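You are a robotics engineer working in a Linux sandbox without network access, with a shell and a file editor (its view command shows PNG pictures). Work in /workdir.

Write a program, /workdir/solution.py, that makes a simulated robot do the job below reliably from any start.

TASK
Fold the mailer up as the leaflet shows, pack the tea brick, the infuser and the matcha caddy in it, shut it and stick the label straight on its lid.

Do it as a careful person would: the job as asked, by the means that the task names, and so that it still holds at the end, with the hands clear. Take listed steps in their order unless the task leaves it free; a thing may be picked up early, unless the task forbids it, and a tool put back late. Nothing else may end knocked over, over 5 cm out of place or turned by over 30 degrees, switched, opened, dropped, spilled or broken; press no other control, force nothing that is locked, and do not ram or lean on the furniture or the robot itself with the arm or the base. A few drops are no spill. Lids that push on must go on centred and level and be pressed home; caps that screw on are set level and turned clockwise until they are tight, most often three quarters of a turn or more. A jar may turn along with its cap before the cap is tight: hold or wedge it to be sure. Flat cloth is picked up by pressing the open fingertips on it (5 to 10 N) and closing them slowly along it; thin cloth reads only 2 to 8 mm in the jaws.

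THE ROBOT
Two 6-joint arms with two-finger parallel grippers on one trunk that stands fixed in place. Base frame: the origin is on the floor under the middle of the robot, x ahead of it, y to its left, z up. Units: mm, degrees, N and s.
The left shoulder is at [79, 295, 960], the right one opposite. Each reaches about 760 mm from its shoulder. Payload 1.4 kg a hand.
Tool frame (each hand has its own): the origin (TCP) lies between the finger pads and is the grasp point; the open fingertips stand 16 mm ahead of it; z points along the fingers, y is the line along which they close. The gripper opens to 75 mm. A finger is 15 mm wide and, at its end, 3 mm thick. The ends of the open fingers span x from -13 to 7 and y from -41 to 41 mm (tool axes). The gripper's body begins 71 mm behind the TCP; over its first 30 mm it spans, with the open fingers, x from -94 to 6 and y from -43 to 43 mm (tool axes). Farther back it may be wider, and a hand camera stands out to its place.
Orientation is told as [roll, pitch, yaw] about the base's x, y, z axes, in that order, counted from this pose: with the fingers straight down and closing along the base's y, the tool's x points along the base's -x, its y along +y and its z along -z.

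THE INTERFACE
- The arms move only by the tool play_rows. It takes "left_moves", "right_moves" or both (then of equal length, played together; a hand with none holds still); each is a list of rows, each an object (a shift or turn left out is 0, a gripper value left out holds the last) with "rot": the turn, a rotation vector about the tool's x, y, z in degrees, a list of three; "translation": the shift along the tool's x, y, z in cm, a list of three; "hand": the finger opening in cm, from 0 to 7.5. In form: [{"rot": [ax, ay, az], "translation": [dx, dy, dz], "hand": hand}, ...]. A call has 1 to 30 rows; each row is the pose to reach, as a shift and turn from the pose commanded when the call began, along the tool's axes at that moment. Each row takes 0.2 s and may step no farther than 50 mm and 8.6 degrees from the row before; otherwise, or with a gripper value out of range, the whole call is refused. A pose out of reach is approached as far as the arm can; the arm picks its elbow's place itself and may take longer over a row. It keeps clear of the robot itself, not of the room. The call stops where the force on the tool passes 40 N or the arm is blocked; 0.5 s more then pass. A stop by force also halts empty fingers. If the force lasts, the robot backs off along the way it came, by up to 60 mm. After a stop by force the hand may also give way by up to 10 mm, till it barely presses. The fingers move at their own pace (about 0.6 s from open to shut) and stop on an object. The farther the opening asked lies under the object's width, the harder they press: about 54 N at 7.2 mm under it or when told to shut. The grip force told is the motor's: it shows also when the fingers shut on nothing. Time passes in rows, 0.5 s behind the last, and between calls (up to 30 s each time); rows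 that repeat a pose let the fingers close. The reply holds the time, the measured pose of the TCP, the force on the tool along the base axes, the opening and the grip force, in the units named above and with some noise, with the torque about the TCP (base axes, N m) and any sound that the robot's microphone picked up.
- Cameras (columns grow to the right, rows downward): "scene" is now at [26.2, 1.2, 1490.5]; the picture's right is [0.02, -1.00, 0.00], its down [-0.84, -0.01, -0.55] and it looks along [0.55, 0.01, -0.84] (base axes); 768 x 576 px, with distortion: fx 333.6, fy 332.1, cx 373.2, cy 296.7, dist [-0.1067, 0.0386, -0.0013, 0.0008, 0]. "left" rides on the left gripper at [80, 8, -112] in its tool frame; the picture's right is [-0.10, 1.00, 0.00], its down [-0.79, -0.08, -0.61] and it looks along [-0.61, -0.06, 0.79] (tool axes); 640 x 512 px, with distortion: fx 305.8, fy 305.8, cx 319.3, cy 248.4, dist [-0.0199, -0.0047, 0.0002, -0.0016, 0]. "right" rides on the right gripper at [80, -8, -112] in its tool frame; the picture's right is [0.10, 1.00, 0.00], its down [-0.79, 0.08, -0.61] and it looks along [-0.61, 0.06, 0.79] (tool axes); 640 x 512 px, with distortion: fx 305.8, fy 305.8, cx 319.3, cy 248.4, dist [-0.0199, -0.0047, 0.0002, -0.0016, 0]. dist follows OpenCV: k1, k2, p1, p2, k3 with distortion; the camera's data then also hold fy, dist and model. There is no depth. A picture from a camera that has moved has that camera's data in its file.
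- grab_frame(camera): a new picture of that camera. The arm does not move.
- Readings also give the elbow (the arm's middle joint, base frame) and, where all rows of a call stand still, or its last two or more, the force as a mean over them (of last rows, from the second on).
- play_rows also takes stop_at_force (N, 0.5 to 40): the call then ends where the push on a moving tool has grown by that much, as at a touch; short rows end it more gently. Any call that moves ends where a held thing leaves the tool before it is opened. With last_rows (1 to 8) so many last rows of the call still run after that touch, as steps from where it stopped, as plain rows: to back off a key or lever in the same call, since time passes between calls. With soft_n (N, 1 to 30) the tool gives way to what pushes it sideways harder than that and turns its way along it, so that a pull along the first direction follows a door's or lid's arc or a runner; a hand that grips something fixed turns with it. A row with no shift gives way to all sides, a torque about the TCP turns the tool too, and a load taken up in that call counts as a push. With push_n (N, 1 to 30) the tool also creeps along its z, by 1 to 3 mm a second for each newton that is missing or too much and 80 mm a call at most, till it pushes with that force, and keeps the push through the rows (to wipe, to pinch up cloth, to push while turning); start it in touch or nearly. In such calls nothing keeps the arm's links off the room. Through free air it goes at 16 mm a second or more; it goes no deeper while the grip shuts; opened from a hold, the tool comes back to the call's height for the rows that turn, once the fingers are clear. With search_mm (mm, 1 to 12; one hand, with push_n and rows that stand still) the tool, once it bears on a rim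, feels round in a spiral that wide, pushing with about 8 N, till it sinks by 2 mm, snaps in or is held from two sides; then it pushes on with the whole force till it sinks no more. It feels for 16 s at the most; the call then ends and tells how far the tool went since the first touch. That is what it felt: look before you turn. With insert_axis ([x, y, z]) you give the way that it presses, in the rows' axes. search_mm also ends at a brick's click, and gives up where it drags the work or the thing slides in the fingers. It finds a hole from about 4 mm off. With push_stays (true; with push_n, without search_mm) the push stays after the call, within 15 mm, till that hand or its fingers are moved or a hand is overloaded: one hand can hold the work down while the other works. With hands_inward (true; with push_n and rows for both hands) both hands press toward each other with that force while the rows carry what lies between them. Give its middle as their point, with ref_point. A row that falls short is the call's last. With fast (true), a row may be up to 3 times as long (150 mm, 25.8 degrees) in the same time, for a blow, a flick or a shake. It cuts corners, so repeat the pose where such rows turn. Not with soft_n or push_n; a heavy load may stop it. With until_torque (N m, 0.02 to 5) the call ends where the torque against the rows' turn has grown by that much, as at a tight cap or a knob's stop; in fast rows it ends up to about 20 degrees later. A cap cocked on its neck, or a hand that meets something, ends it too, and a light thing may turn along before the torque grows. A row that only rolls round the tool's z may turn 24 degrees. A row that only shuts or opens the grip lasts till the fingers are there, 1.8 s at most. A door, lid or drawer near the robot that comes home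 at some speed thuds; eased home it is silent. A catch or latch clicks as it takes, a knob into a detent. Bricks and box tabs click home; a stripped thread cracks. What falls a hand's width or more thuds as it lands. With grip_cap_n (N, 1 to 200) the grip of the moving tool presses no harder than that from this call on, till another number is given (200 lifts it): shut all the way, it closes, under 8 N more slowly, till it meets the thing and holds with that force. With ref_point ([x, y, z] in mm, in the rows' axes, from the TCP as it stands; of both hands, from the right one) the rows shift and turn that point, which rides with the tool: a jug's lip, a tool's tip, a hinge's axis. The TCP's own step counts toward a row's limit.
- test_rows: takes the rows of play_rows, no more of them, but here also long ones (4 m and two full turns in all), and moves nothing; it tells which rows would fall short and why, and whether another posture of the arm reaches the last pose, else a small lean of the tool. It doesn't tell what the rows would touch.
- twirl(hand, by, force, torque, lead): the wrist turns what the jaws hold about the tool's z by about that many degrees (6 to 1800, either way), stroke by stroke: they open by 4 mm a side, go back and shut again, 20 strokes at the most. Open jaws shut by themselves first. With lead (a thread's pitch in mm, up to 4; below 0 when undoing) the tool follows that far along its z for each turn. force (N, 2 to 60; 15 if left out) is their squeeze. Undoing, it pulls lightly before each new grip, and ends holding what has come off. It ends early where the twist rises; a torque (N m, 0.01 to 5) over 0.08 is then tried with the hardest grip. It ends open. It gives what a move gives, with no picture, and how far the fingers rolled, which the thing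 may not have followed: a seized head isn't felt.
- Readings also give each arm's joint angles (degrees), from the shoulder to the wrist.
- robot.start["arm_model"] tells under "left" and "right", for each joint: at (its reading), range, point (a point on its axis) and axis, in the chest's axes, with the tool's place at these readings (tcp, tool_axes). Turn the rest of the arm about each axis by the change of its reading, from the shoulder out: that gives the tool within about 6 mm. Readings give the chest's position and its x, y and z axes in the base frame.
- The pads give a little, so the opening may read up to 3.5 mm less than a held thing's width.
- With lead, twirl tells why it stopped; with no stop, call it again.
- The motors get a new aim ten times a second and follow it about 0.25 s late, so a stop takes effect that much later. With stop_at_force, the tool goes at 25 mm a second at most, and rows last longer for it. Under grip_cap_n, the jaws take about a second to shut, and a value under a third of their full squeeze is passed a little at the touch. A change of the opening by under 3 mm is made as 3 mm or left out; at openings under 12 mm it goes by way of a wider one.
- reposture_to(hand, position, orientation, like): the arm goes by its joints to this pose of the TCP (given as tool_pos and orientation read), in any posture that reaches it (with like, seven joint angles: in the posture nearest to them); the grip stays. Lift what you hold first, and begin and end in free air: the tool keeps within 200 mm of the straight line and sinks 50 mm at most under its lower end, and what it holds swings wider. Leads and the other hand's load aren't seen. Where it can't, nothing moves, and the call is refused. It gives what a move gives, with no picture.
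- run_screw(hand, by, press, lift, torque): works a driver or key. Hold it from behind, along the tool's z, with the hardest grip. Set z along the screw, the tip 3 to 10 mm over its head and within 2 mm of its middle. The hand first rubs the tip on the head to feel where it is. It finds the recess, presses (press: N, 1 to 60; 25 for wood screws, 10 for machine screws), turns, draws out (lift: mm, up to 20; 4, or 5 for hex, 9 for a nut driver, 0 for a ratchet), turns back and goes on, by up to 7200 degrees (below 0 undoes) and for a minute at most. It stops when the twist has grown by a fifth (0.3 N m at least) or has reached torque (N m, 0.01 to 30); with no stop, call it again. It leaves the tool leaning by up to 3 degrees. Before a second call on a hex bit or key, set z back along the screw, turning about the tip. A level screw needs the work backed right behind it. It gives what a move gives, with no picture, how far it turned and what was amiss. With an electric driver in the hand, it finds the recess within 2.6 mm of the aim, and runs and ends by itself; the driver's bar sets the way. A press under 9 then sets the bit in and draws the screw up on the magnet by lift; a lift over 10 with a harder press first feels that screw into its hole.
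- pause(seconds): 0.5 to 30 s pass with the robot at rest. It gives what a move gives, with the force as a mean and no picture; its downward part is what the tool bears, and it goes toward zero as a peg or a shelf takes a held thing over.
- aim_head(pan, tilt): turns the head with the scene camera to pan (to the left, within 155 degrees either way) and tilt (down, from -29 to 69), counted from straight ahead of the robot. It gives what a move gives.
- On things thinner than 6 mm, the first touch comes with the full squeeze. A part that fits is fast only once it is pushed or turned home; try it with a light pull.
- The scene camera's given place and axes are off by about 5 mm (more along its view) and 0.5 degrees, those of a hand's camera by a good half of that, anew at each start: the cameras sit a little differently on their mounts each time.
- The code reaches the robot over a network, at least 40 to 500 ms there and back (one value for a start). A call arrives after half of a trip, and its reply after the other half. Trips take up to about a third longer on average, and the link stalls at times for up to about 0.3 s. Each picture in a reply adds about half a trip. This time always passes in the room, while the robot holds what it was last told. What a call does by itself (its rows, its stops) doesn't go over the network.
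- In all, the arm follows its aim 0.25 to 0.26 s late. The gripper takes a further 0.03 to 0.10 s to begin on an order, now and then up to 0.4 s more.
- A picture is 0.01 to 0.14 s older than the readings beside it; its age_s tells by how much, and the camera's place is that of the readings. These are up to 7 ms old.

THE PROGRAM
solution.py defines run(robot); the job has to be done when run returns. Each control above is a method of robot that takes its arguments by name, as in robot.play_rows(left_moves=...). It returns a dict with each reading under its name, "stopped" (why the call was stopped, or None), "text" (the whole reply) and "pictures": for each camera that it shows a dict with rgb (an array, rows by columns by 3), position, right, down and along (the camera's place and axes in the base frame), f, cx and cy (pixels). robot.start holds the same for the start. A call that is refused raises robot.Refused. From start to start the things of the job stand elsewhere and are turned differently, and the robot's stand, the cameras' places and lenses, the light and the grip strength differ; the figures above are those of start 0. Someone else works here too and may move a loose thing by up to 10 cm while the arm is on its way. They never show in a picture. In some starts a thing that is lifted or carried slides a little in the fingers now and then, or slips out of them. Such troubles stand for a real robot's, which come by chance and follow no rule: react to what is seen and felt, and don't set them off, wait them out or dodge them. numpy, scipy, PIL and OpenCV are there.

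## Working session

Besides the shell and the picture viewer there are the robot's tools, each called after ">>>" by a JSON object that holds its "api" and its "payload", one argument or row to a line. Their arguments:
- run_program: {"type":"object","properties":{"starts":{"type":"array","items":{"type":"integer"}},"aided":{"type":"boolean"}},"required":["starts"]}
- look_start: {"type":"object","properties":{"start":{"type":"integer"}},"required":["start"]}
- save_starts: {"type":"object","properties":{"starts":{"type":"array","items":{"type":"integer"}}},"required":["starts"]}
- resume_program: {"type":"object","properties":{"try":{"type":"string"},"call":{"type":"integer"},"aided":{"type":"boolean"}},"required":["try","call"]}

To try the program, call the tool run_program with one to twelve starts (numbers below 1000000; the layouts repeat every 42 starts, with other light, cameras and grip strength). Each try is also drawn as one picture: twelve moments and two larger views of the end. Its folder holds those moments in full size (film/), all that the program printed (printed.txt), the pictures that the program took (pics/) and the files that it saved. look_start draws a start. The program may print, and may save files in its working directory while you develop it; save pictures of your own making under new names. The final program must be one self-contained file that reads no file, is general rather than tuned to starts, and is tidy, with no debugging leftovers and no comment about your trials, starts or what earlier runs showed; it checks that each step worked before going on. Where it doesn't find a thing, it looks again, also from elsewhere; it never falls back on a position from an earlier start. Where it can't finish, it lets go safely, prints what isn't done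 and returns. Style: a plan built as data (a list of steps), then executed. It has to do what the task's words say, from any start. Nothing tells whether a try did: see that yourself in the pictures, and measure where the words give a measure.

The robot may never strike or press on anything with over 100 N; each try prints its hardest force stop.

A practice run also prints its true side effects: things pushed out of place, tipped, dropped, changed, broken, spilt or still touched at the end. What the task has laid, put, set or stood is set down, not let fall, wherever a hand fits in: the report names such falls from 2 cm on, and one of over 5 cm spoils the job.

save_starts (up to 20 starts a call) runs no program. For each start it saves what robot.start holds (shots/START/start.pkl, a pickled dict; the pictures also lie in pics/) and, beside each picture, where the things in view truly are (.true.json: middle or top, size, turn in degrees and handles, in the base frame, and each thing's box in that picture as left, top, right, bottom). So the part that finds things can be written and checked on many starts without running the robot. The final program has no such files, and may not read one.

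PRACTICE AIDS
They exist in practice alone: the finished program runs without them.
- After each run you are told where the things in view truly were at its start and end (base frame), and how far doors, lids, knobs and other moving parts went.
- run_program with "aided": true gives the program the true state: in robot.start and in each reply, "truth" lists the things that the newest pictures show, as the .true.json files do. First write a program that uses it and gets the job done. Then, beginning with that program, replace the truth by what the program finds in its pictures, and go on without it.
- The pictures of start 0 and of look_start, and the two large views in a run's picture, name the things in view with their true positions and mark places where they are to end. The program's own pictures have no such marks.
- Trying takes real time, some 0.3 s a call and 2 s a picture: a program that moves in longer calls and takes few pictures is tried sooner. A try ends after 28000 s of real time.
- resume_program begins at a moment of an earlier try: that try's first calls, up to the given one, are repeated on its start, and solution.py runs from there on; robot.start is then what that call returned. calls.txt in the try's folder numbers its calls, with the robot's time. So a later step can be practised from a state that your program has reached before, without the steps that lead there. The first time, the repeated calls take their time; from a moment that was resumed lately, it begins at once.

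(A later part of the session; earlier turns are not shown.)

```bash
cd /workdir && cat src/aa_geom.py src/ab_card.py src/c_rig.py
```

```text
import contextlib
import copy
import functools
import itertools
import re

import cv2
import numpy as np
from scipy import ndimage
from scipy.optimize import least_squares
from scipy.spatial import cKDTree
from scipy.spatial.transform import Rotation

# ---------------------------------------------------------------- geometry

HANDS = ("left", "right")
SIDE = {"left": 1, "right": -1}
OTHER = {"left": "right", "right": "left"}
X, Y, Z = np.eye(3)
FINGERS_DOWN = np.diag([-1.0, 1.0, -1.0])
TIP = 16.0
TABLE = 740.0
CARD = 2.8


def vec(*values):
    return np.array(values, float)


def unit(v):
    v = np.asarray(v, float)
    return v / np.linalg.norm(v, axis=-1, keepdims=True)


def sin(degrees):
    return np.sin(np.radians(degrees))


def cos(degrees):
    return np.cos(np.radians(degrees))


def atan(y, x):
    return np.degrees(np.arctan2(y, x))


def turn(rotvec):
    """The matrix of a rotation vector given in degrees."""
    return cv2.Rodrigues(np.radians(np.asarray(rotvec, float)))[0]


def rotvec(matrix):
    return Rotation.from_matrix(matrix).as_rotvec(degrees=True)


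def frame(position=(0, 0, 0), axes=None):
    pose = np.eye(4)
    pose[:3, 3] = position
    if axes is not None:
        pose[:3, :3] = axes
    return pose


def on_table(x, y, yaw):
    return frame((x, y, TABLE), turn(Z * yaw))


def nudge(six):
    """The pose of a shift (mm) and a rotation vector (degrees)."""
    return frame(six[:3], turn(six[3:6]))


def inverse(pose):
    return frame(-pose[:3, :3].T @ pose[:3, 3], pose[:3, :3].T)


def carry(pose, points):
    return np.asarray(points, float) @ pose[:3, :3].T + pose[:3, 3]


def gap(pose, other):
    """Shift and turn that lead from the other pose to this one."""
    return np.r_[pose[:3, 3] - other[:3, 3], rotvec(pose[:3, :3] @ other[:3, :3].T)]


# ---------------------------------------------------------------- the arms

UPPER_ARM, FOREARM, ELBOW_CRANK, WRIST_LINK = 264.0, 252.24, 13.76, 74.0
WRIST_TO_TIP = vec(44.0, 0.0, 166.3 + TIP)
JOINT_LOW = vec(-140, -88, 22, -88, -88, -118)
JOINT_HIGH = vec(140, 118, 175, 88, 88, 118)


def arm_chain(hand, q):
    """Fingertip pose and the places of shoulder, elbow and wrist joints at the angles q."""
    swing = turn(Z * q[0])
    pitch = q[1] + q[2] - 90 + q[3]
    shoulder = vec(60, 300 * SIDE[hand], 960) + 20 * swing[:, 0]
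    elbow = shoulder + UPPER_ARM * swing @ vec(sin(q[1]), 0, cos(q[1]))
    lean = q[1] + q[2] - ELBOW_CRANK
    cuff = elbow + FOREARM * swing @ vec(sin(lean), 0, cos(lean))
    link = swing @ turn(Y * pitch)
    wrist = cuff + WRIST_LINK * link[:, 0]
    axes = link @ turn(Z * q[4]) @ turn(Y * 90) @ turn(Z * q[5])
    return frame(wrist + axes @ WRIST_TO_TIP, axes), [shoulder, elbow, cuff, wrist, wrist + 60 * link[:, 2]]


def arm_levers(hand, q):
    """How the fingertips move with each joint, in metres per radian."""
    pose, (shoulder, elbow, cuff, wrist, motor) = arm_chain(hand, q)
    across = turn(Z * q[0])[:, 1]
    axes = [Z, across, across, across, unit(motor - wrist), pose[:3, 2]]
    pivots = [vec(60, 300 * SIDE[hand], 0), shoulder, elbow, cuff, wrist, wrist]
    return np.cross(axes, pose[:3, 3] - pivots).T / 1000


def arm_angles(hand, pose):
    """The joint angles that put the fingertips at the pose."""
    axes = pose[:3, :3]
    wrist = pose[:3, 3] - axes @ WRIST_TO_TIP - vec(60, 300 * SIDE[hand], 960)
    swing = atan(wrist[1], wrist[0])
    local = turn(-Z * swing) @ axes
    pitch = atan(-local[2, 2], local[0, 2])
    splay = atan(local[1, 2], np.hypot(local[0, 2], local[2, 2]))
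    rest = (turn(Y * pitch) @ turn(Z * splay) @ turn(Y * 90)).T @ local
    out = np.hypot(wrist[0], wrist[1]) - 20 - WRIST_LINK * cos(pitch)
    up = wrist[2] + WRIST_LINK * sin(pitch)
    cosine = (out**2 + up**2 - UPPER_ARM**2 - FOREARM**2) / (2 * UPPER_ARM * FOREARM)
    bend = np.degrees(np.arccos(np.clip(cosine, -1, 1))) - 200 * max(cosine - 1, 0)
    lift = 90 - atan(up, out) - atan(FOREARM * sin(bend), UPPER_ARM + FOREARM * cos(bend))
    elbow = bend + ELBOW_CRANK
    return vec(swing, lift, elbow, pitch - lift - elbow + 90, splay, atan(rest[1, 0], rest[0, 0]))


def joint_room(hand, pose):
    q = arm_angles(hand, pose)
    return min((q - JOINT_LOW).min(), (JOINT_HIGH - q).min())


# ---------------------------------------------------------------- the mailer
# Its frame: u toward the lid, v to the left, z up from the table, origin under the middle of the base.


def both_sides(half):
    return half + [(u, -v) for u, v in half[::-1] if v]


def panel_table():
    """name: (parent, a point on the crease, the way out from the crease, outline), all on the flat blank."""
    table = {
        "base": (None, (-55.5, 0), (1, 0), both_sides([(-55.5, 93.3), (55.5, 93.3)])),
        "front": ("base", (-55.5, 0), (-1, 0),
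                  both_sides([(-99.5, 0), (-101, 5.5), (-105, 9.3), (-110, 11), (-110, 90), (-55.5, 90)])),
        "back": ("base", (55.5, 0), (1, 0), both_sides([(55.5, 90), (110.4, 90)])),
        "lid": ("back", (110.4, 0), (1, 0), both_sides([(110.4, 82.6), (218, 82.6)])),
        "tuck": ("lid", (218, 0), (1, 0),
                 both_sides([(218, 77), (245, 77), (253.4, 75.3), (260.6, 70.6), (265.3, 63.4), (267, 55)]))}
    for side, s in SIDE.items():
        ear = [(59, 90), (59, 136), (62.5, 140), (92.7, 140), (106.5, 116.5), (108, 90)]
        for name, parent, crease, outline in (
                ("front ear", "front", 90, [(-u, v) for u, v in ear[::-1]]),
                ("back ear", "back", 90, ear),
                ("outer", "base", 93.3, [(-56.7, 93.3), (-56.7, 148.3), (56.7, 148.3), (56.7, 93.3)]),
                ("top", side + " outer", 148.3, [(-53.3, 148.3), (-53, 155.1), (53, 155.1), (53.3, 148.3)]),
                ("inner", side + " top", 155.1, [(-53, 155.1), (-50.5, 207), (50.5, 207), (53, 155.1)]),
                ("wing", "lid", 82.6, [(113.3, 82.6), (115, 91), (120, 99.5), (126, 106.3), (133, 111.7),
                                       (145, 119.5), (158.5, 127), (195, 127), (210, 82.6)])):
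            table[f"{side} {name}"] = (parent, (0, s * crease), (0, s), [(u, s * v) for u, v in outline[::s]])
    return table


PANELS = panel_table()


def crease_pose(name, angle):
    _, crease, way, _ = PANELS[name]
    pivot = vec(*crease, CARD / 2)
    axes = turn(vec(way[1], -way[0], 0) * angle)
    return frame(pivot - axes @ pivot, axes)


def panel_pose(name, folds):
    """Carries points of the flat blank to where the folds (name: degrees) put that panel."""
    return panel_pose(PANELS[name][0], folds) @ crease_pose(name, folds.get(name, 0)) if name else np.eye(4)


# ---------------------------------------------------------------- moving the hands


class Trouble(Exception):
    """A step did not work."""


def require(condition, complaint):
    if not condition:
        raise Trouble(complaint)


JOINT_STIFFNESS = vec(80, 80, 80, 10, 10, 10)
JOINT_LAG = vec(0.25, 0.85, 0.55, 0.45, 0.45, 0.35)
FINGER_ENDS = np.array([(5, 39.7, 0), (5, -39.7, 0)])
JOINT_PLAY = vec(0.11, 0.02, 0, 0, 0, 0.05)
# An arm's errors: joint offsets, sag of joints 2 to 5, pose of the arm's foot, pose of the camera.
ERROR_MEAN = np.r_[0, 0.2, 0.6, 0.5, 0, 0, 0.05, 0.03, 0.33, 0.85, 5, 0, -2.5, 0.15, -1.25, 0, 0, 0, 0, -0.25, 0, 0]
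ERROR_SPREAD = np.r_[0.7, 0.8, 0.8, 3, 2, 2, 0.015, 0.03, 0.1, 0.15, 14, 10, 3, 0.25, 0.35, 0.05, [2.5] * 3, [0.3] * 3]


class Hand:
    """One arm: what was commanded, what is read, and where its fingertips truly are."""

    def __init__(self, name, reply):
        self.name = name
        self.error = ERROR_MEAN.copy()
        self.misfits = []
        self.mount = None
        self.take(reply)
        self.grip = min(self.opening, 75)
        self.start_from_reading()

    def take(self, reply):
        axes = Rotation.from_euler("xyz", reply[self.name + "_orientation"], degrees=True).as_matrix() @ FINGERS_DOWN
        self.reading = frame(vec(*reply[self.name + "_tool_pos"]) + TIP * axes[:, 2], axes)
        self.angles = arm_angles(self.name, self.reading)
        self.opening = reply[self.name + "_opening"]
        self.force = vec(*reply[self.name + "_ft_force"])

    def start_from_reading(self):
        self.command, self.aim = self.reading, self.angles
        self.way, self.push = np.zeros(6), np.zeros(3)

    @staticmethod
    def joint_error(q, error):
        pitch = q[1] + q[2] + q[3] - 90
        wrist = cos(pitch) * (1.1 + 0.53 * cos(q[4]))
        elbow = wrist + 5.43 * sin(q[1] + q[2] - ELBOW_CRANK)
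        weights = vec(elbow + 8.4 * sin(q[1]), elbow, wrist, -0.53 * sin(q[4]) * sin(pitch))
        return error[:6] + np.r_[0, error[6:10] * weights, 0]

    def foot_error(self, error):
        foot = frame(vec(60, 300 * SIDE[self.name], 920))
        return foot @ nudge(error[10:16]) @ inverse(foot)

    def true_pose(self, q, error=None):
        error = self.error if error is None else error
        return self.foot_error(error) @ arm_chain(self.name, q + self.joint_error(q, error))[0]

    def angles_for(self, pose):
        wanted = arm_angles(self.name, inverse(self.foot_error(self.error)) @ pose)
        q = wanted
        for _ in range(2):
            q = wanted - self.joint_error(q, self.error)
        return q

    @property
    def settled(self):
        return self.angles - JOINT_PLAY * self.way

    @property
    def pose(self):
        return self.true_pose(self.settled)

    @property
    def goal(self):
        return self.true_pose(self.aim)

    def camera_at(self, q):
        return self.true_pose(q) @ self.mount @ nudge(self.error[16:])

    def follow(self, rows):
        """For each row: the joint angles, the way each joint last turned, the pose to command, grip and push."""
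        aim, way, command = self.aim, self.way, self.command
        for at in rows:
            q = self.angles_for(at.pose)
            if (q < JOINT_LOW - 3).any() or (q > JOINT_HIGH + 3).any():
                raise Trouble(f"the {self.name} hand cannot reach {at.pose[:3, 3].round()}")
            aim, way = q, np.clip(way + (q - aim) / 0.15, -1, 1)
            strain = np.degrees(arm_levers(self.name, q).T @ at.push / JOINT_STIFFNESS)
            strain /= max(1, np.abs(strain).max() / 13.5)
            led = arm_chain(self.name, np.clip(q + JOINT_LAG * way + strain, JOINT_LOW, JOINT_HIGH - 1))[0]
            size = (np.linalg.norm(gap(led, command).reshape(2, 3), axis=1) / (47, 8.5)).max()
            command = led if size <= 1 else between(command, led, 1 / size)
            yield aim, way, command, at.grip, at.push

    def calibrate(self, sightings, picture, tips):
        """Fits the arm's errors to sightings (joint angles, camera pose, its covariance)."""
        floor = np.diag(np.repeat([0.4, 0.08], 3)**2)
        weights = [np.linalg.cholesky(np.linalg.inv(2 * scatter + floor)).T for _, _, scatter in sightings]

        def misfit(x):
            error = ERROR_MEAN + x * ERROR_SPREAD
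            mount = self.mount @ nudge(error[16:])
            poses = [weight @ gap(inverse(camera) @ self.true_pose(q, error) @ mount, np.eye(4))
                     for weight, (q, camera, _) in zip(weights, sightings)]
            ends = picture.placed(mount).project(FINGER_ENDS)
            return np.r_[np.ravel(poses), np.ravel(ends[ends[:, 0].argsort()] - tips) / 0.6, x]

        first = least_squares(misfit, np.zeros(len(ERROR_MEAN)))
        result = least_squares(misfit, first.x, loss="soft_l1", f_scale=2)
        self.error = ERROR_MEAN + result.x * ERROR_SPREAD
        self.misfits = np.linalg.norm(result.fun[:6 * len(sightings)].reshape(-1, 6), axis=1)


def between(start, end, share):
    step = gap(end, start) * share
    return frame(start[:3, 3] + step[:3], turn(step[3:]) @ start[:3, :3])


class At:
    """A waypoint: fingertip pose, finger opening and the force to exert. What is left out stays as it was."""

    def __init__(self, pose=None, grip=None, push=None, speed=None, rows=1):
        self.pose, self.grip, self.speed, self.rows = pose, grip, speed, rows
        self.push = None if push is None else np.zeros(3) + push

    def after(self, last):
        fields = zip((self.pose, self.grip, self.push), (last.pose, last.grip, last.push))
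        return At(*(old if new is None else new for new, old in fields), self.speed, self.rows)

    def rows_from(self, last, speed):
        shift, twist = np.linalg.norm(gap(self.pose, last.pose).reshape(2, 3), axis=1)
        change = np.linalg.norm(self.push - last.push)
        return int(np.ceil(max(shift / (0.2 * (self.speed or speed)), twist / 7, change / 4, self.rows)))

    def toward(self, end, share):
        return At(between(self.pose, end.pose, share), end.grip, self.push + share * (end.push - self.push))


class Rig:
    """Moves the fingertips along true poses, leading each joint by what its friction holds back."""

    def __init__(self, robot):
        self.robot = robot
        self.reply = robot.start if "left_tool_pos" in robot.start else robot.pause(seconds=0.5)
        self.hands = {name: Hand(name, self.reply) for name in HANDS}
        self.heard = ""
        self.tints = {}
        self.head_error = np.eye(4)

    def take(self, reply):
        self.reply = reply
        self.heard += reply["text"]
        for hand in self.hands.values():
            hand.take(reply)
        return reply

    def move(self, paths, speed=150, **options):
        """Paths list waypoints for each hand; the hands go through them in step."""
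        rows = {name: [] for name in paths}
        now = {name: At(self.hands[name].goal, self.hands[name].grip, self.hands[name].push) for name in paths}
        for index in range(max(map(len, paths.values()))):
            then = {name: (path[index] if index < len(path) else At()).after(now[name]) for name, path in paths.items()}
            count = max(then[name].rows_from(now[name], speed) for name in paths)
            for name in paths:
                rows[name] += [now[name].toward(then[name], (k + 1) / count) for k in range(count)]
            now = then
        done, shortfalls = 0, 0
        while done < len(rows[name]):
            played, short = self.play({name: some[done:done + 30] for name, some in rows.items()}, options)
            done, shortfalls = done + played, shortfalls + short
            if shortfalls > 2:
                raise Trouble("a pose is out of reach")

    def play(self, rows, options):
        """Returns how many rows were played, and whether the last of them fell short."""
        states = {name: list(self.hands[name].follow(some)) for name, some in rows.items()}
        moves = {}
        for name, some in states.items():
            origin = inverse(self.hands[name].command @ frame(-TIP * Z))
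            steps = [(origin @ command @ frame(-TIP * Z), grip) for _, _, command, grip, _ in some]
            moves[name + "_moves"] = [{"translation": (step[:3, 3] / 10).tolist(), "rot": rotvec(step[:3, :3]).tolist(),
                                       "hand": float(min(grip, 75)) / 10} for step, grip in steps]
        reply = self.take(self.robot.play_rows(**moves, **options))
        short = {name: int(row) for name, row in re.findall(r"(left|right) hand out of reach.*?rows? (\d+)", reply["text"])}
        played = min(short.values(), default=len(some))
        for name, some in states.items():
            hand = self.hands[name]
            hand.aim, hand.way, hand.command, hand.grip, hand.push = some[played - 1]
        for name, hand in self.hands.items():
            if reply["stopped"] or name in short:
                hand.start_from_reading()
                with contextlib.suppress(self.robot.Refused):
                    self.swing(name, hand.goal)
        if reply["stopped"]:
            raise Trouble(reply["stopped"])
        return played, bool(short)

    def swing(self, name, pose):
        """Goes through free air by the joints. That also tells the commanded pose anew."""
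        hand = self.hands[name]
        q = hand.angles_for(pose)
        way = np.clip(hand.way + (q - hand.aim) / 0.15, -1, 1)
        command = arm_chain(name, q + JOINT_LAG * way)[0]
        euler = Rotation.from_matrix(command[:3, :3] @ FINGERS_DOWN).as_euler("xyz", degrees=True)
        self.take(self.robot.reposture_to(hand=name, position=carry(command, -TIP * Z).tolist(), orientation=euler.tolist(),
                                          like=np.insert(q, 2, 0).tolist()))
        hand.aim, hand.way, hand.command, hand.push = q, way, command, np.zeros(3)

    def look(self, camera):
        picture = Picture(self.robot.grab_frame(camera=camera)["pictures"][camera])
        if camera in HANDS:
            hand = self.hands[camera]
            if hand.mount is None:
                hand.mount = inverse(hand.reading) @ picture.pose
            picture.pose = hand.camera_at(hand.settled)
        else:
            picture.pose = picture.pose @ self.head_error
        if camera not in self.tints:
            self.tints[camera] = table_tint(picture)
        picture.rgb /= self.tints[camera]
        return picture
```

```bash
cd /workdir && cat src/f_fold.py src/g_sides.py src/i_label.py src/z_plan.py
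```

```text
# ---------------------------------------------------------------- getting ready

VIEWS = [((-20, 290, 150), (-25, 10, 20)), ((-10, 60, 110), (0, 10, 45)), ((-10, 0, 60), (-25, -10, 30)),
         ((20, 90, 55), (-48, 24, -12)), ((60, 100, 110), (0, 55, 0)), ((-80, 34, 55), (-35, 35, 90)),
         ((-10, 65, 88), (0, 50, 90)), ((0, 200, 130), (-5, 30, 90))]


def survey(job):
    """Finds the flat blank and the things around it with the head's camera."""
    job.stand_back()
    job.rig.take(job.rig.robot.aim_head(pan=0, tilt=58))
    for hand in HANDS:
        job.rig.look(hand)
    scene = job.rig.look("scene")
    job.box, score = seek_mailer(scene, on_table(400, 0, 0), {})
    require(score > 0.7, "no flat mailer is in sight")
    found, _, _ = fit_mailer([scene], job.box, {}, {"box": (10, 10, 3), scene: (5, 5, 8, 0.5, 0.5, 0.5)})
    job.rig.head_error = job.rig.head_error @ inverse(scene.pose) @ found[scene]
    job.box, scene.pose = found["box"], found[scene]
    for name in THINGS:
        job.places[name], score = seek_thing(scene, name, frame(HAUNTS[name]), 230)
        require(score > 0.3, f"the {name} is not in sight")
    job.room = dict(zip(("front", "rear"), table_depth(scene)), left=min(job.places[name][1, 3] for name in GOODS),
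                    right=carry(job.places["label"], FEEDER)[:, 1].max())


def is_surveyed(job):
    return bool(job.room)


def work_place(job):
    x = np.clip(job.room["front"] + 122, 422, 438)
    return on_table(x if job.folds else min(x, job.room["rear"] - 275), job.between_things(-25, 290, 240), 20)


def is_in_reach(job):
    return (np.abs(gap(job.box, work_place(job))) < (9, 16, 1, 1, 1, 4.5)).all()


def slide_blank(job):
    """Both hands press on the card and slide it to where they can work on it."""
    if is_in_reach(job):
        return
    target = work_place(job)
    spot = vec(82, 108, CARD) if job.box[0, 3] < 365 and not job.folds else vec(0, 115, CARD)
    paths = {}
    for hand, s in SIDE.items():
        points = [carry(between(job.box, target, share), spot * (1, s, 1)) for share in (0, 0.5, 1)]
        start, *stops = (frame(point, lean(min((420 - point[0]) / 5, 0), s * 40, 0)) for point in points)
        push = 3 * unit(points[2] - points[0] + 1e-6) - 5 * Z
        paths[hand] = [At(frame(100 * Z) @ start, 0, speed=220), At(frame(15 * Z) @ start, speed=120), At(start, speed=30),
                       At(push=-5 * Z), *(At(stop, push=push, rows=4) for stop in stops), At(rows=2), At(push=0, rows=6),
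                       At(frame(100 * Z) @ stops[1], speed=150)]
    job.rig.move(paths, speed=60)
    job.stand_back()
    job.box, _ = seek_mailer(job.rig.look("scene"), target, job.folds)
    job.sight(())


def calibrate(job, hand):
    """Looks at the blank from several postures to learn where the fingertips truly are."""
    arm, views, sightings = job.hands[hand], [], []
    for point, axes in VIEWS:
        job.move(hand, [to(point, lean(*axes), grip=75), At()], base=on_table(415, np.clip(job.box[1, 3], -60, 70), 0), speed=220)
        views.append((arm.settled, job.rig.look(hand)))
    before = job.box
    job.stand_back()
    job.sight(())
    require(np.linalg.norm(gap(job.box, before)) < 2, "the blank has moved meanwhile")
    tips = fingertip_pixels([picture for _, picture in views])
    for angles, picture in views:
        picture.pose = arm.camera_at(angles)
        found, unsure, shares = fit_mailer([picture], job.box, {}, {picture: (20, 20, 20, 6, 6, 6)})
        if shares[0] > 0.55:
            sightings.append((angles, found[picture], unsure[picture]))
            arm.calibrate(sightings, picture, tips)


def is_calibrated(job, hand):
    misfits = job.hands[hand].misfits
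    return len(misfits) > 5 and np.median(misfits) < 5


# ---------------------------------------------------------------- folding up the front and back walls


def prise_front(job):
    """One finger presses on the base while the other, squeezing against the front wall's edge, is rolled upward."""
    def rolled(angle, opening, **more):
        return to((-38, 30, CARD), turn(Y * (angle - 1.5)) @ lean(0, 15, 90), opening / 2, **more)

    arm, start, job.expected = job.hands["left"], rolled(0, 75, speed=20), {"front": 24}
    job.move("left", [At(frame(60 * Z) @ start.pose, 75, speed=220), At(frame(10 * Z) @ start.pose), start, At(push=-16 * Z)])
    job.move("left", [At(push=-Z * np.clip(41 - np.linalg.norm(arm.force), 14, 24), rows=2)])
    job.move("left", [rolled(0, 69, grip=52, rows=6)], grip_cap_n=14)
    job.move("left", [rolled(12, 67, rows=3), At(rows=5), rolled(24, 65, rows=3), At(rows=8), rolled(38, 60, rows=4), At(rows=15),
                      rolled(18, 62, push=-8 * Z)])
    job.move("left", [At(grip=75, push=0, rows=3)], grip_cap_n=200)
    job.let_go("left")


def lift_lid(job):
    """Pressing the bent front wall flat rocks the lid's end off the table, so that a wing can be taken."""
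    def wing(back, bend, out=0, tilt=0, **more):
        return by_edge(panel_pose("left wing", {"base": tilt, "back": back, "left wing": bend}), (172, 100), 10, out, **more)

    axes, front = lean(-18, 15, 90), job.folds["front"]
    job.hold("right", (-88, 50), axes, 10)
    job.expected = {"base": front - 6, "front": front - 6}
    job.sight(["left"])
    at = wing(0, 25, tilt=max(job.folds.pop("base"), 8)).pose
    job.expected = {"back": 42, "lid": 0, "left wing": 8}
    job.move("left", [At(frame((-10, 50, 30)) @ at, 50, speed=220), At(frame((-5, 45, 3)) @ at), At(at, speed=60), At(grip=0, rows=6)])
    require(job.hands["left"].opening > 0.5, "the lid's wing is not in the fingers")
    job.move("right", [At(push=0, rows=3), to((-88, 50, 35), axes), to((-35, 55, 35), axes),
                       to((-35, 55, CARD), axes, speed=40), At(push=-16 * Z)])
    job.move("left", [wing(25, 22), wing(50, 14), wing(75, 6), wing(100, 0), At(rows=10)], speed=80)
    job.move("left", [wing(75, 6), wing(55, 12), At(grip=50, rows=3), wing(55, 12, out=60)], speed=100)
    job.let_go("right")


def by_edge(panel, point, slant, out=0, **more):
    """A waypoint with a finger on each face of a panel, reaching in from its left edge."""
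    along = -vec(sin(slant), cos(slant), 0)
    return At(panel @ frame(vec(*point, CARD / 2) - out * along, np.column_stack([np.cross(-Z, along), -Z, along])), **more)


def crease_front(job):
    def arc(angle, radius, back, force, **more):
        return to((-55.5 - radius * cos(angle), 34, 1.4 + radius * sin(angle)), lean(back, 30 + angle / 14, 90), -17.5,
                  push=force * vec(sin(angle + 10), 0, cos(angle + 10)), **more)

    low, job.expected = job.folds["front"] / 2 - 1, {"front": 78}
    job.hold("right", (32, 32), lean(-3, 30, 90), 21)
    job.move("left", [arc(40, 90, -30, 0, grip=35, speed=220), arc(10, 68, -35, 0),
                      arc(low, 56, -35, 0, speed=30), arc(low + 6, 42, -35, 1, speed=40)])
    job.steer("left", [arc(angle, 43, -35, 5) for angle in (40, 65, 85, 105, 125, 140)])
    job.braced("left", [At(rows=20), arc(130, 44, -35, 1), arc(100, 44, -33, 0), arc(70, 50, -30, 0), arc(80, 110, -25, 0)], speed=100)
    job.let_go("right")


def crease_back(job):
    def arc(angle, out, force, v=55, radius=125, **more):
        return to((55.5 + radius * cos(angle), v, radius * sin(angle)), lean(0, out, 0),
                  push=force * vec(-sin(angle), 0, cos(angle)), **more)

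    job.expected = {"back": 95, "front": 66, "left back ear": -30, "right back ear": -30}
    job.hold("right", (-12, 138), lean(-22, 30, 0), 18)
    job.move("left", [arc(25, 55, 0, v=170, grip=0), arc(25, 55, 0, v=100)])
    job.move("left", [arc(55, 57, 1, 75), arc(88, 55, 1), arc(112, 50, 1, radius=110), arc(130, 42, 2, radius=60),
                      arc(140, 35, 4, radius=38), At(rows=2)], speed=100)
    job.bear("left", vec(-0.45, 0, -0.9), 17)
    job.move("left", [arc(160, 35, 3, radius=45), arc(120, 50, 0, radius=70), arc(70, 55, 0, 75, 90), arc(65, 50, 0, v=170)])
    job.let_go("right")


# ---------------------------------------------------------------- rolling the side walls


def clamp(job, hand, z=22):
    """Pinches the front wall, sets it upright and presses it on the table."""
    def wall(angle, v, z, spin=90, **more):
        return At(panel_pose("front", {"front": angle - 90}) @ to((-55.5, v, z), lean(0, 30, spin)).pose, **more)

    angle = np.clip(job.folds["front"], 68, 86)
    job.move(hand, [wall(angle - 8, 120, 110, 75, grip=45, speed=220), wall(angle, 55, 75), wall(angle, 35, z, speed=80),
                    At(grip=0, rows=5)])
    require(job.hands[hand].opening > 0.5, "the front wall is not in the fingers")
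    job.move(hand, [wall(89, 35, z, push=-12 * Z, rows=5)])
    job.folds["front"] = 89


def unclamp(job, hand):
    job.move(hand, [At(push=0, rows=4), At(grip=40, rows=3), job.shifted(hand, (0, 25, 60)), job.shifted(hand, (-20, 70, 100))])


def carry_to(job, hand, y, yaw):
    """Slides the mailer by its clamped front wall."""
    target, here = on_table(max(402, job.room["front"] + 70), y, yaw), job.hands[hand].goal
    there = target @ inverse(job.box) @ here
    watch = job.placed(OTHER[hand], WATCH, target)
    job.rig.move({hand: [At(push=0), At(frame(9 * Z) @ here), At(frame(9 * Z) @ there), At(there, rows=2), At(push=-12 * Z)],
                  OTHER[hand]: [At(), At(), watch]}, speed=80)
    job.box = target
    job.sight([OTHER[hand]])


def crease_back_ear(job, hand):
    def arc(angle, radius, z, axes, force=1.3, **more):
        return to((55.5 - radius * sin(angle), 90 + radius * cos(angle), z), lean(*axes),
                  push=force * vec(-cos(angle), -sin(angle), 0), **more)

    job.move(hand, [arc(-10, 110, 80, (-5, 48, 0), 0, grip=0, speed=220), arc(-37, 75, 30, (-5, 48, 0), 0, speed=150),
                    arc(-58, 51, 18, (-5, 48, 0), 0), arc(-30, 38, 18, (-8, 50, 0)), arc(0, 37, 18, (-22, 54, -2)),
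                    arc(30, 38, 17, (-36, 48, -12)), arc(60, 39, 16, (-43, 42, -16)), arc(90, 40, 14, (-48, 24, -12)),
                    arc(120, 40, 12, (-49, 11, -5)), arc(143, 39, 10, (-52, 5, -6)), At(rows=20)], speed=60)
    job.move(hand, [arc(110, 42, 14, (-49, 12, -5), 0), arc(95, 62, 30, (-46, 20, -5), 0), arc(85, 75, 80, (-38, 25, 10), 0)], speed=80)


def crease_front_ear(job, hand):
    def arc(angle, radius, z, back, opening, force=1.3, **more):
        return to((radius * sin(angle) - 55.5, 90 + radius * cos(angle), z), lean(back, 40, 90), opening / 2, grip=opening,
                  push=force * vec(cos(angle), -sin(angle), 0), **more)

    job.move(hand, [arc(-45, 55, 80, -12, 20, 0, speed=150), arc(-55, 46, 20, -12, 20, 0, speed=150), arc(0, 38, 20, -12, 30),
                    arc(45, 38, 20, -10, 55), arc(85, 38, 20, -6, 55), arc(120, 38, 22, -3, 48), arc(135, 38, 22, 0, 36)], speed=60)
    job.move(hand, [to((-46.5, 57, 22), lean(0, 40, 90), grip=21, push=0, rows=3), At(rows=20)])
    job.move(hand, [to((-40, 57, 24), lean(0, 40, 90), grip=45), to((-45, 70, 80), lean(-10, 35, 90))], speed=80)


def roll_side(job, hand):
    """Gets a finger under the side flap, rolls it over the ears and squeezes it till its tabs click into their slots."""
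    def tilted(out):
        return lean(0, out, 0) @ turn(Y * -28)

    def arc(outer, inner, out, opening, force, u=-10):
        pose = panel_pose("left inner", {"left outer": outer, "left top": min(90, 0.8 * inner), "left inner": max(inner - 90, 0.2 * inner)})
        return to(carry(pose, (u, 195, 0)), tilted(out), -opening / 2, grip=opening, push=force * pose[:3, 2])

    job.expected, job.rig.heard = {f"{hand} outer": 52, f"{hand} top": 50, f"{hand} inner": 65}, ""
    if job.folds.get(f"{hand} top", 0) + job.folds.get(f"{hand} inner", 0) > 70:
        path = [to((-12, v, z), tilted(5), grip=75, speed=120) for v, z in ((108, 100), (104, 30), (62, 30))]
    else:
        down, up = (job.shifted(OTHER[hand], (0, 0, z), speed=100) for z in (0, 42))
        job.move(hand, [to((-20, 200, 90), tilted(48), grip=0, speed=220), to((-20, 232, 45), tilted(48))])
        job.move(hand, [At(), to((-20, 226, 20), tilted(48))], [At(push=0), up])
        job.move(hand, [to((-20, 199, 16), tilted(48)), arc(8, 8, 48, 0, 0.5, -20), At()], [At(), down, At(push=-12 * Z)], speed=60)
        path = [arc(25, 15, 48, 0, 1, -17), arc(50, 18, 48, 0, 1, -13), arc(85, 20, 35, 40, 1.5), arc(90, 40, 20, 70, 2.5),
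                arc(90, 70, 15, 70, 2.5), arc(90, 95, 10, 60, 2.5)]
    job.move(hand, path + [arc(90, 120, 5, 52, 2.5), arc(90, 145, 3, 38, 2), arc(90, 157, 0, 31, 1.5)], speed=60)
    job.move(hand, [to((-6, 87, 21), tilted(0), grip=0, push=0, rows=9)])
    for squeeze, z in ((8, 16), (12, 11), (16, 7)):
        if "click" not in job.rig.heard:
            job.move(hand, [to((-3, 89, z), tilted(0), push=-(squeeze + 3) * Z, rows=5), At(rows=2)], grip_cap_n=squeeze)
    if "click" in job.rig.heard:
        wall = {f"{hand} {name}": 90 for name in ("back ear", "front ear", "top", "inner")}
        job.locked |= {*wall, "front", "back"}
        job.folds, job.expected = {**job.folds, **wall, f"{hand} outer": 90, "front": 89, "back": 89}, {}
    job.move(hand, [At(push=0)])
    job.move(hand, [At(grip=30)], grip_cap_n=200)
    job.move(hand, [to((-15, 89, 72), tilted(0))])


def fold_side(job, hand):
    holder, ears = OTHER[hand], {f"{hand} back ear": crease_back_ear, f"{hand} front ear": crease_front_ear}
    clamp(job, holder)
    carry_to(job, holder, job.between_things(-35, 310, 222) if hand == "left" else min(job.between_things(60, 175, 355), 225), 2 * SIDE[hand])
    job.expected = dict.fromkeys(ears, 88)
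    for ear, crease in ears.items():
        if job.folds.get(ear, 0) < 75:
            crease(job, hand)
    job.move(hand, [WATCH, At()], speed=220)
    job.sight([hand])
    require(min(job.folds[ear] for ear in ears) > 70, f"the {hand} ears spring back")
    roll_side(job, hand)
    unclamp(job, holder)


def is_locked(job, hand):
    job.inspect()
    return f"{hand} inner" in job.locked and job.folds[f"{hand} outer"] > 82


# ---------------------------------------------------------------- the label

LID_TOP = 56.0
LABEL_SPOT = vec(1.5, -20, LID_TOP)


def pinch(tilt, slant, roll=0):
    """Axes of the right hand with one finger above the other, pointing along x and down by the tilt."""
    return turn(Y * tilt) @ turn(Z * slant) @ np.column_stack([-Y, -Z, X]) @ turn(Z * roll)


def take_label(job):
    """Lifts the label's free end with the lower finger, pinches it and peels it off. Returns its slant in the fingers."""
    def under(way, x, z, opening):
        return At(label @ frame((x - 43, 0, z), pinch(*way)) @ frame((2, -opening / 2, 13)), opening)

    def merit(way):
        room = min(joint_room("right", under(way, x, z, 44).pose) for x, z in ((0, -5), (32, 105)))
        return min(room, 12) - np.abs(vec(*way) - (45, 0, 0)).sum() / 15

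    label = job.find("right", "label")
    way = max(itertools.product((40, 45, 50, 55, 60), (-15, -10, -5, 0, 5, 10), (0, 10, 20, 30)), key=merit)
    job.rig.move({"right": [At(grip=44)]})
    job.rig.swing("right", under(way, -22, 45, 44).pose)
    job.rig.move({"right": [under(way, -15, 15, 44), under(way, -5, -5, 44), under(way, 0, -3, 44)]}, speed=50)
    job.rig.move({"right": [under(way, 2, 20, 44)]}, speed=30)
    job.rig.move({"right": [under(way, 2, 20, opening) for opening in (36, 28, 20, 13, 0)] + [At(rows=2)]})
    job.taken["right"] = under(way, 0, 3, 0).pose
    job.rig.move({"right": [under(way, 12, 55, 0), under(way, 32, 105, 0)]}, speed=40)
    require(job.hands["right"].opening > 0.1, "the label is not in the fingers")
    return way[1]


def stick_label(job):
    def lay(tilt, angle, up=0, back=0):
        tip = LABEL_SPOT + vec(43 - back - 74 * cos(angle), slant / 2, up + 74 * sin(angle))
        return At(job.box @ frame(tip, pinch(tilt, slant)) @ frame(-X))

    def dab(u, force):
        point, axes = LABEL_SPOT + u * X, lean(10, 45, 0)
        return [to(point + 14 * Z, axes, push=0), to(point, axes, speed=30), At(push=-force * Z, rows=3)]

    slant = take_label(job)
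    job.sight(["left"])
    job.rig.move({"right": [lay(50, 54, 50), lay(50, 54, 8)]})
    job.rig.move({"right": [lay(50, 54, -1), lay(45, 35), lay(40, 12)]}, speed=30)
    del job.taken["right"]
    job.move("left", [to((30, 60, 130), lean(10, 45, 0), grip=0), *dab(29, 4)])
    job.rig.move({"right": [At(grip=14)]})
    job.rig.move({"right": [lay(40, 10, 0, 30)]}, speed=30)
    job.rig.move({"right": [lay(45, 10, 40, 50), At(frame(-120 * Y) @ lay(60, 10, 70, 30).pose)]})
    job.move("left", [At(push=0), *dab(29, 0)[:1], *dab(0, 6), At(push=0), *dab(0, 0)[:1], *dab(-29, 6), At(push=0), to((-20, 30, 120), lean(10, 45, 0))])


def is_labelled(job):
    job.inspect()
    place, score = seek_thing(job.rig.look("scene"), "label", job.box @ frame(LABEL_SPOT), 60)
    return score > 0.5 and (np.abs(gap(place, job.box @ frame(LABEL_SPOT))) < (12, 25, 1, 1, 1, 6)).all()


# ---------------------------------------------------------------- the plan


def folded(least):
    """A check: each of these creases is seen to stand at its angle or beyond."""
    def check(job, *_):
        job.inspect()
        return all(job.folds.get(name, 0) / angle >= 1 for name, angle in least.items())

    return check


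# Each step: what it is for, what does it, what tells that it is done, and the details given to both.
PLAN = [
    ("find the things", survey, is_surveyed),
    ("slide the blank within reach", slide_blank, is_in_reach),
    *((f"calibrate the {hand} arm", calibrate, is_calibrated, hand) for hand in HANDS),
    ("prise the front wall off the table", prise_front, folded({"front": 17})),
    ("lift the lid off the table", lift_lid, folded({"back": 30})),
    ("make room in front of the blank", slide_blank, is_in_reach),
    ("fold the front wall up", crease_front, folded({"front": 60})),
    ("fold the back wall up", crease_back, folded({"back": 87})),
    *((f"roll the {hand} wall over its ears", fold_side, is_locked, hand) for hand in HANDS),
    ("lean the lid back", lean_lid_back, folded({"lid": -10})),
    *((f"pack the {name}", pack, is_packed, name) for name in GOODS),
    *((f"fold the {hand} wing", crease_flap, folded({f"{hand} wing": 48}), hand, "left wing", (183, 113), 33, -28, 112)
      for hand in HANDS[::-1]),
    ("fold the tuck flap", crease_flap, folded({"tuck": 48}), "left", "tuck", (242, 50), 42, -45, 108),
    ("lead the wings inside the walls", wings_in, folded({"lid": 27, "left wing": 78, "right wing": 78})),
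    ("lead the tuck flap behind the front wall", tuck_in, folded({"lid": 60, "tuck": 88})),
    ("press the lid home", press_lid, folded({"lid": 87})),
    ("stick the label on", stick_label, is_labelled),
]
ATTEMPTS = 5


def carry_out(job, title, action, check, *details):
    """Tries a step till its check passes, backing off after each trouble. Tells whether it worked."""
    def guarded(function):
        try:
            return function(job, *details)
        except troubles as trouble:
            print(f"Trouble trying to {title}: {trouble}")
        for _ in range(ATTEMPTS):
            with contextlib.suppress(*troubles):
                return job.withdraw()

    troubles = Trouble, job.rig.robot.Refused
    for _ in range(ATTEMPTS):
        guarded(action)
        if guarded(check):
            return True
    return False


def run(robot):
    job = Job(Rig(robot))
    left_over = list(itertools.dropwhile(lambda step: carry_out(job, *step), PLAN))
    if left_over:
        print("Not done:", "; ".join(title for title, *_ in left_over))
    else:
        print("The mailer is packed, shut and labelled.")
```

```bash
cd /workdir && cat src/b_camera.py src/bb_fit.py src/bc_things.py
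```

```text
# ---------------------------------------------------------------- pictures


class Picture:
    """A picture with its camera; pose holds the camera's right, down and along axes."""

    def __init__(self, data):
        axes = Rotation.from_matrix(np.column_stack([data["right"], data["down"], data["along"]])).as_matrix()
        self.pose = frame(data["position"], axes)
        self.focal = vec(data["f"], data.get("fy", data["f"]))
        self.centre = vec(data["cx"], data["cy"])
        self.dist = np.array(data.get("dist", np.zeros(5)), float)
        self.rgb = np.float32(data["rgb"])

    def outline(self):
        return card_outline(self)

    def placed(self, pose):
        other = copy.copy(self)
        other.pose = pose
        return other

    def project(self, points):
        local = (np.asarray(points, float) - self.pose[:3, 3]) @ self.pose[:3, :3]
        depth = np.maximum(local[..., 2], 1)
        x, y = local[..., 0] / depth, local[..., 1] / depth
        k1, k2, p1, p2, k3 = self.dist
        r = np.minimum(x * x + y * y, 3)
        a, b = np.clip(x, -2, 2), np.clip(y, -2, 2)
        bent = [x * k + 2 * p1 * a * b + p2 * (r + 2 * a * a), y * k + p1 * (r + 2 * b * b) + 2 * p2 * a * b]
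        return np.stack(bent, -1) * self.focal + self.centre

    def rays(self, pixels):
        matrix = np.array([[self.focal[0], 0, self.centre[0]], [0, self.focal[1], self.centre[1]], [0, 0, 1]])
        pixels = np.asarray(pixels, float).reshape(-1, 1, 2)
        flat = cv2.undistortPointsIter(pixels, matrix, self.dist, None, None, (3, 30, 1e-6)).reshape(-1, 2)
        return np.c_[flat, np.ones(len(flat))] @ self.pose[:3, :3].T

    def on_level(self, pixels, height):
        rays = self.rays(pixels)
        return self.pose[:3, 3] + rays * ((height - self.pose[2, 3]) / np.minimum(rays[:, 2], -1e-3))[:, None]

    def shows(self, pixels, border=5):
        return ((pixels > border) & (pixels < vec(*self.rgb.shape[1::-1]) - 1 - border)).all(-1)


def sample(image, pixels):
    return ndimage.map_coordinates(image, [pixels[..., 1], pixels[..., 0]], order=1, mode="nearest")


def table_tint(picture):
    """The colour in which the camera shows the grey table."""
    pixels = picture.project(np.mgrid[350:640:15, -450:460:15, TABLE:TABLE + 1].reshape(3, -1).T)
    columns, rows = np.int32(pixels[picture.shows(pixels)]).T
    colours = picture.rgb[rows, columns]
    tint = np.median(colours[colours[:, 2].argsort()][int(0.6 * len(rows)):int(0.85 * len(rows))], 0)
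    return tint / tint.mean()


def card_colours(rgb):
    """Brightness, warmth and the mask of brown card."""
    red, green, blue = cv2.split(cv2.GaussianBlur(rgb.astype(np.float32), (0, 0), 0.7))
    light = (red + green + blue) / 3
    warm = red - blue
    mask = (warm > 0.17 * (light + 25)) & (light > 22) & (green > blue + 0.3 * warm) & (green < red)
    return light, warm, mask.astype(np.uint8)


def card_outline(picture):
    """Places and outward normals of the edges between card and what is light behind it."""
    light, warm, mask = card_colours(picture.rgb)
    _, labels, stats, _ = cv2.connectedComponentsWithStats(cv2.morphologyEx(mask, cv2.MORPH_OPEN, np.ones((3, 3))))
    mask = (stats[:, cv2.CC_STAT_AREA] > 150)[labels] & (labels > 0)
    contours = cv2.findContours(mask.astype(np.uint8), cv2.RETR_LIST, cv2.CHAIN_APPROX_NONE)[0]
    pixels = np.vstack([np.zeros((0, 2))] + [contour[:, 0] for contour in contours if len(contour) > 15])
    pixels = pixels[picture.shows(pixels)]
    soft = cv2.GaussianBlur(warm, (0, 0), 1.4)
    normals = unit(1e-6 - np.c_[tuple(sample(cv2.Sobel(soft, cv2.CV_32F, *way), pixels) for way in ((1, 0), (0, 1)))])
    steps = np.arange(-3.5, 3.6, 0.5)
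    profile = sample(warm, pixels[:, None] + steps[:, None] * normals[:, None])
    inside, outside = profile[:, :2].mean(1, keepdims=True), profile[:, -2:].mean(1, keepdims=True)
    shift = steps[0] - 0.25 + 0.5 * np.clip((profile - outside) / (inside - outside + 1e-6), 0, 1).sum(1)
    beyond = sample(light, pixels[:, None] + vec(3, 5, 8)[:, None] * normals[:, None]).max(1)
    clean = (outside < 0.5 * inside - 2)[:, 0] & (beyond > 0.8 * np.median(np.append(light[mask], 70)))
    return (pixels + shift[:, None] * normals)[clean], normals[clean]


def along_edges(polygons, step):
    """Points along closed polygons, with the directions of their edges."""
    points, ways = [], []
    for polygon in polygons:
        for a, b in zip(polygon, np.roll(polygon, -1, 0)):
            count = max(1, int(np.linalg.norm(b - a) / step))
            points.append(a + np.outer((np.arange(count) + 0.5) / count, b - a))
            ways.append(np.tile(unit(b - a), (count, 1)))
    return np.vstack(points), np.vstack(ways)


def fingertip_pixels(pictures):
    """Where the ends of the two open fingers show in a hand camera's pictures."""
    red = np.median([picture.rgb[175:270, :, 0] for picture in pictures], 0).astype(np.float32)
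    tips = []
    for left in (205, 360):
        patch = cv2.resize(red[:, left:left + 75], None, fx=4, fy=4, interpolation=cv2.INTER_CUBIC)
        dark = patch < (np.percentile(patch, 5) + np.percentile(patch, 70)) / 2
        _, labels, stats, _ = cv2.connectedComponentsWithStats(dark.astype(np.uint8))
        rows, columns = np.nonzero(labels == 1 + stats[1:, cv2.CC_STAT_AREA].argmax())
        tips.append((left + (columns[:300].mean() - 1.5) / 4, 175 + (rows[:300].mean() - 1.5) / 4))
    return np.array(tips)


# ---------------------------------------------------------------- seeing the mailer


def rim_table():
    """Points along both faces' outlines of all panels, their directions, and the panel of each."""
    points, ways, owners = [], [], []
    for index, (_, _, _, outline) in enumerate(PANELS.values()):
        places, along = along_edges([np.array(outline, float)], 1.5)
        for z in (0, CARD):
            points.append(np.c_[places, np.full(len(places), z)])
            ways.append(np.c_[along, np.zeros(len(places))])
            owners.append(np.full(len(places), index))
    return np.vstack(points), np.vstack(ways), np.concatenate(owners)


RIM_POINTS, RIM_WAYS, RIM_OWNERS = rim_table()


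def panel_poses(box, folds):
    poses = {None: box}
    for name, (parent, *_) in PANELS.items():
        poses[name] = poses[parent] @ crease_pose(name, folds.get(name, 0))
    return np.array(list(poses.values())[1:])


def rims(poses, which=slice(None), step=0.0):
    own = poses[RIM_OWNERS[which]]
    return np.einsum("nij,nj->ni", own[:, :3, :3], RIM_POINTS[which] + step * RIM_WAYS[which]) + own[:, :3, 3]


def shadow(picture, poses):
    """The mask of the mailer in the picture."""
    mask = np.zeros(picture.rgb.shape[:2], np.uint8)
    for pose, (_, _, _, outline) in zip(poses, PANELS.values()):
        low, high = (np.int32(8 * np.clip(picture.project(carry(pose, np.c_[outline, np.full(len(outline), z)])), -3e3, 3e3))
                     for z in (0, CARD))
        for face in [low, high, *np.stack([low, high, np.roll(high, 1, 0), np.roll(low, 1, 0)], 1)]:
            cv2.fillPoly(mask, [face], 1, shift=3)
    return mask


def silhouette(picture, poses):
    """The rim points on the mailer's outline in the picture: their numbers, pixels and outward normals."""
    mask = cv2.morphologyEx(shadow(picture, poses), cv2.MORPH_CLOSE, np.ones((3, 3)))
    pixels = picture.project(rims(poses))
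    normals = unit(picture.project(rims(poses, step=0.5)) - pixels + 1e-9)[:, ::-1] * (-1, 1)
    ahead, behind = (sample(np.float32(mask), pixels + s * 1.6 * normals) > 0.5 for s in (1, -1))
    which = np.flatnonzero((ahead != behind) & picture.shows(pixels, -40))
    return which, pixels[which], (normals * np.where(ahead, -1, 1)[:, None])[which]


def fit_mailer(pictures, box, folds, spreads):
    """Fits the mailer's outline. spreads tells how far "box" (x, y, yaw), each fold and each picture's camera may be off.

    Returns what the fit found for each of them, its covariance, and the share of each picture's outline that fits."""
    ends = np.cumsum([np.size(spread) for spread in spreads.values()])
    width = np.hstack(list(spreads.values())).astype(float)

    def state(x):
        parts = dict(zip(spreads, np.split(x * width, ends[:-1])))
        shift = parts.pop("box", np.zeros(3))
        found = {"box": box @ nudge((shift[0], shift[1], 0, 0, 0, shift[2]))}
        found.update({picture: picture.pose @ nudge(parts.pop(picture, np.zeros(6))) for picture in pictures})
        return {**folds, **found, **{name: folds.get(name, 0) + part[0] for name, part in parts.items()}}

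    def misfit(x, pairs):
        now = state(x)
        poses = panel_poses(now["box"], now)
        return np.concatenate([((picture.placed(now[picture]).project(rims(poses, which)) - seen) * normals).sum(1)
                               for picture, (which, seen, normals) in zip(pictures, pairs)])

    x = np.zeros(len(width))
    for scale in (36, 24, 16, 10, 6, 4, 2.5, 1.5, 1, 0.7, 0.7, 0.5):
        now, pairs, counts = state(x), [], []
        for picture in pictures:
            seen, outward = picture.outline
            which, pixels, normals = silhouette(picture.placed(now[picture]), panel_poses(now["box"], now))
            weight = 3 * min(scale, 15) + 2
            far, index = cKDTree(np.c_[pixels, weight * normals]).query(np.c_[seen, weight * outward])
            close = far < 2.5 * scale + 3
            pairs.append((which[index[close]], seen[close], normals[index[close]]))
            counts.append(max((far < 40).sum(), 30))
        off = misfit(x, pairs)
        slopes = np.column_stack([(misfit(x + 0.01 * way, pairs) - off) / 0.01 for way in np.eye(len(x))])
        step = np.zeros(len(x))
        for _ in range(4):
            weights = 0.05 / (scale**2 + (off + slopes @ step)**2)
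            firmness = slopes.T * weights @ slopes + np.eye(len(x))
            step = -np.linalg.solve(firmness, slopes.T @ (weights * off) + x)
        x += step
    scatter = np.linalg.inv(firmness) * np.outer(width, width)
    unsure = {key: scatter[a:b, a:b] for key, a, b in zip(spreads, np.r_[0, ends], ends)}
    fitting = np.split(np.abs(off + slopes @ step) < 1.5, np.cumsum([len(pair[0]) for pair in pairs])[:-1])
    return {**state(x), "support": sum(map(np.sum, fitting))}, unsure, [part.sum() / count for part, count in zip(fitting, counts)]


# ---------------------------------------------------------------- seeing the other things

TRAY_FLOOR, FEEDER_TOP = 746.0, 815.0


def block(length, width, height):
    return np.array([(a * length / 2, b * width / 2, z) for a in (-1, 1) for b in (-1, 1) for z in (0, height)])


def drum(width, height):
    return np.array([(cos(a) * width / 2, sin(a) * width / 2, z) for a in range(0, 360, 15) for z in (0, height)])


def disc(width):
    return cv2.getStructuringElement(cv2.MORPH_ELLIPSE, (2 * int(width / 2) + 1,) * 2)


def closed(image, width):
    return cv2.morphologyEx(np.float32(image), cv2.MORPH_CLOSE, disc(width))


def filled(mask, width):
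    """Joins the parts of a mask that lie near each other, and fills each group's hull."""
    mask = np.uint8(closed(mask, width))
    for contour in cv2.findContours(mask, cv2.RETR_EXTERNAL, cv2.CHAIN_APPROX_SIMPLE)[0]:
        cv2.fillConvexPoly(mask, cv2.convexHull(contour), 1)
    return mask


def votes(mask, rgb):
    """+1 on the thing, -1 on what is light beside it, 0 where something dark may hide it."""
    return np.where(mask, 1, np.where(rgb[..., 0] > 0.45 * np.percentile(rgb[..., 0], 90), -1, 0))


def card_votes(rgb, step):
    return votes(card_colours(rgb)[2], rgb)


def red_votes(rgb, step):
    red, green, blue = cv2.split(rgb)
    return votes(filled((red > 1.2 * green + 8) & (green - blue < 0.2 * (red - blue)), 20 / step), rgb)


def green_votes(rgb, step):
    red, green, blue = cv2.split(rgb)
    return votes(filled((green > 1.08 * red + 2) & (green > 1.15 * blue + 4), 10 / step), rgb)


def steel_votes(rgb, step):
    """Steel is what is grey, yet no part of the wide, evenly lit table or tray."""
    light = rgb.mean(2)
    black = ndimage.binary_opening(light < 0.3 * np.percentile(light, 90), disc(14 / step))
    grey = ~black & (np.ptp(rgb, axis=2) < 0.2 * light + 5)
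    patches, _ = ndimage.label(grey & (light > 0.88 * ndimage.grey_closing(light, int(55 / step))))
    ground = (patches > 0) & (np.bincount(patches.ravel())[patches] * step**2 > 3000)
    others = (red_votes(rgb, step) > 0) | (green_votes(rgb, step) > 0)
    return np.where(black, 0, 2 * closed(grey & ~ground & ~others, 8 / step) - 1)


def paper_votes(rgb, step):
    blue = closed(rgb[..., 2], 9 / step)
    return np.where(blue > 0, np.clip(8 * (blue / np.percentile(blue, 97) - 0.66), -1, 1), 0)


# name: its shape, how it looks, how far it may be turned before it looks the same
THINGS = {"tea brick": (block(76, 46, 19), red_votes, 90), "infuser": (drum(44, 23), steel_votes, 0),
          "matcha caddy": (drum(55, 22), green_votes, 0), "label": (block(86, 58, 0), paper_votes, 90)}
HAUNTS = {name: (420, -320, FEEDER_TOP) if name == "label" else (460, 370, TRAY_FLOOR) for name in THINGS}
FEEDER = block(118, 120, TABLE - FEEDER_TOP) + 40 * X


def chart(picture, middle, half, step):
    """The picture as seen from above, on a level square grid; rows go along x."""
    ticks = step * np.arange(-half, half + 1)
    pixels = picture.project(middle + np.stack(np.meshgrid(ticks, ticks, [0], indexing="ij"), -1)[:, :, 0])
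    return cv2.remap(picture.rgb, np.float32(pixels), None, cv2.INTER_LINEAR)


def seek(picture, parts, looks, pose, reach, twist, step):
    """Slides and turns a thing of convex parts to where it fits best. Returns that pose and a score of up to 1."""
    eye, middle = picture.pose[:3, 3], carry(pose, np.vstack(parts).mean(0))

    def cast(pose):
        rays = [carry(pose, part) - eye for part in parts]
        return [(eye + ray * (middle[2] - eye[2]) / np.minimum(ray[:, 2:], -1) - middle)[:, 1::-1] / step for ray in rays]

    half, spare = int(np.linalg.norm(np.vstack(cast(pose)), axis=1).max() + 20 / step), int(reach / step)
    ground = np.float32(looks(chart(picture, middle, half + spare, step), step))
    trials = []
    for yaw in np.linspace(-twist, twist, 21 if twist else 1):
        turned, inside = pose @ frame(axes=turn(Z * yaw)), np.zeros((2 * half + 1,) * 2, np.float32)
        for corners in cast(turned):
            cv2.fillConvexPoly(inside, cv2.convexHull(np.int32(16 * (corners + half))), 1, shift=4)
        stamp = 2 * inside - cv2.dilate(inside, disc(20 / step))
        _, score, _, (column, row) = cv2.minMaxLoc(cv2.matchTemplate(ground, stamp / np.abs(stamp).sum(), cv2.TM_CCORR))
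        trials.append((frame(step * vec(row - spare, column - spare, 0)) @ turned, score))
    return max(trials, key=lambda trial: trial[1])


def seek_thing(picture, name, pose, reach):
    shape, looks, twist = THINGS[name]
    pose, _ = seek(picture, [shape], looks, pose, reach, twist, 2.5)
    return seek(picture, [shape], looks, pose, 16, twist / 10, 0.8)


def seek_mailer(picture, box, folds):
    parts = [carry(panel_pose(name, folds), np.c_[outline, np.full(len(outline), CARD)])
             for name, (*_, outline) in PANELS.items()]
    box, _ = seek(picture, parts, card_votes, box, 220, 60, 5)
    return seek(picture, parts, card_votes, box, 30, 10, 2.5)


def table_depth(picture):
    """From where to where along x the table is free: its front edge, and the leaflet's foot under its brown drawings."""
    rgb, ticks = chart(picture, vec(550, 0, TABLE), 100, 4), np.arange(150, 951, 4)
    blue = np.percentile(rgb[..., 2], 70, axis=1)
    labels, _ = ndimage.label(closed(card_colours(rgb)[2], 5))
    drawings = (labels > 0) & (labels != 1 + np.bincount(labels.ravel())[1:].argmax())
    behind = ticks[(drawings.sum(1) > 8) & (ticks > 550)]
    return ticks[np.argmax(blue > 0.75 * np.median(blue))], min(behind, default=950) - 35
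```

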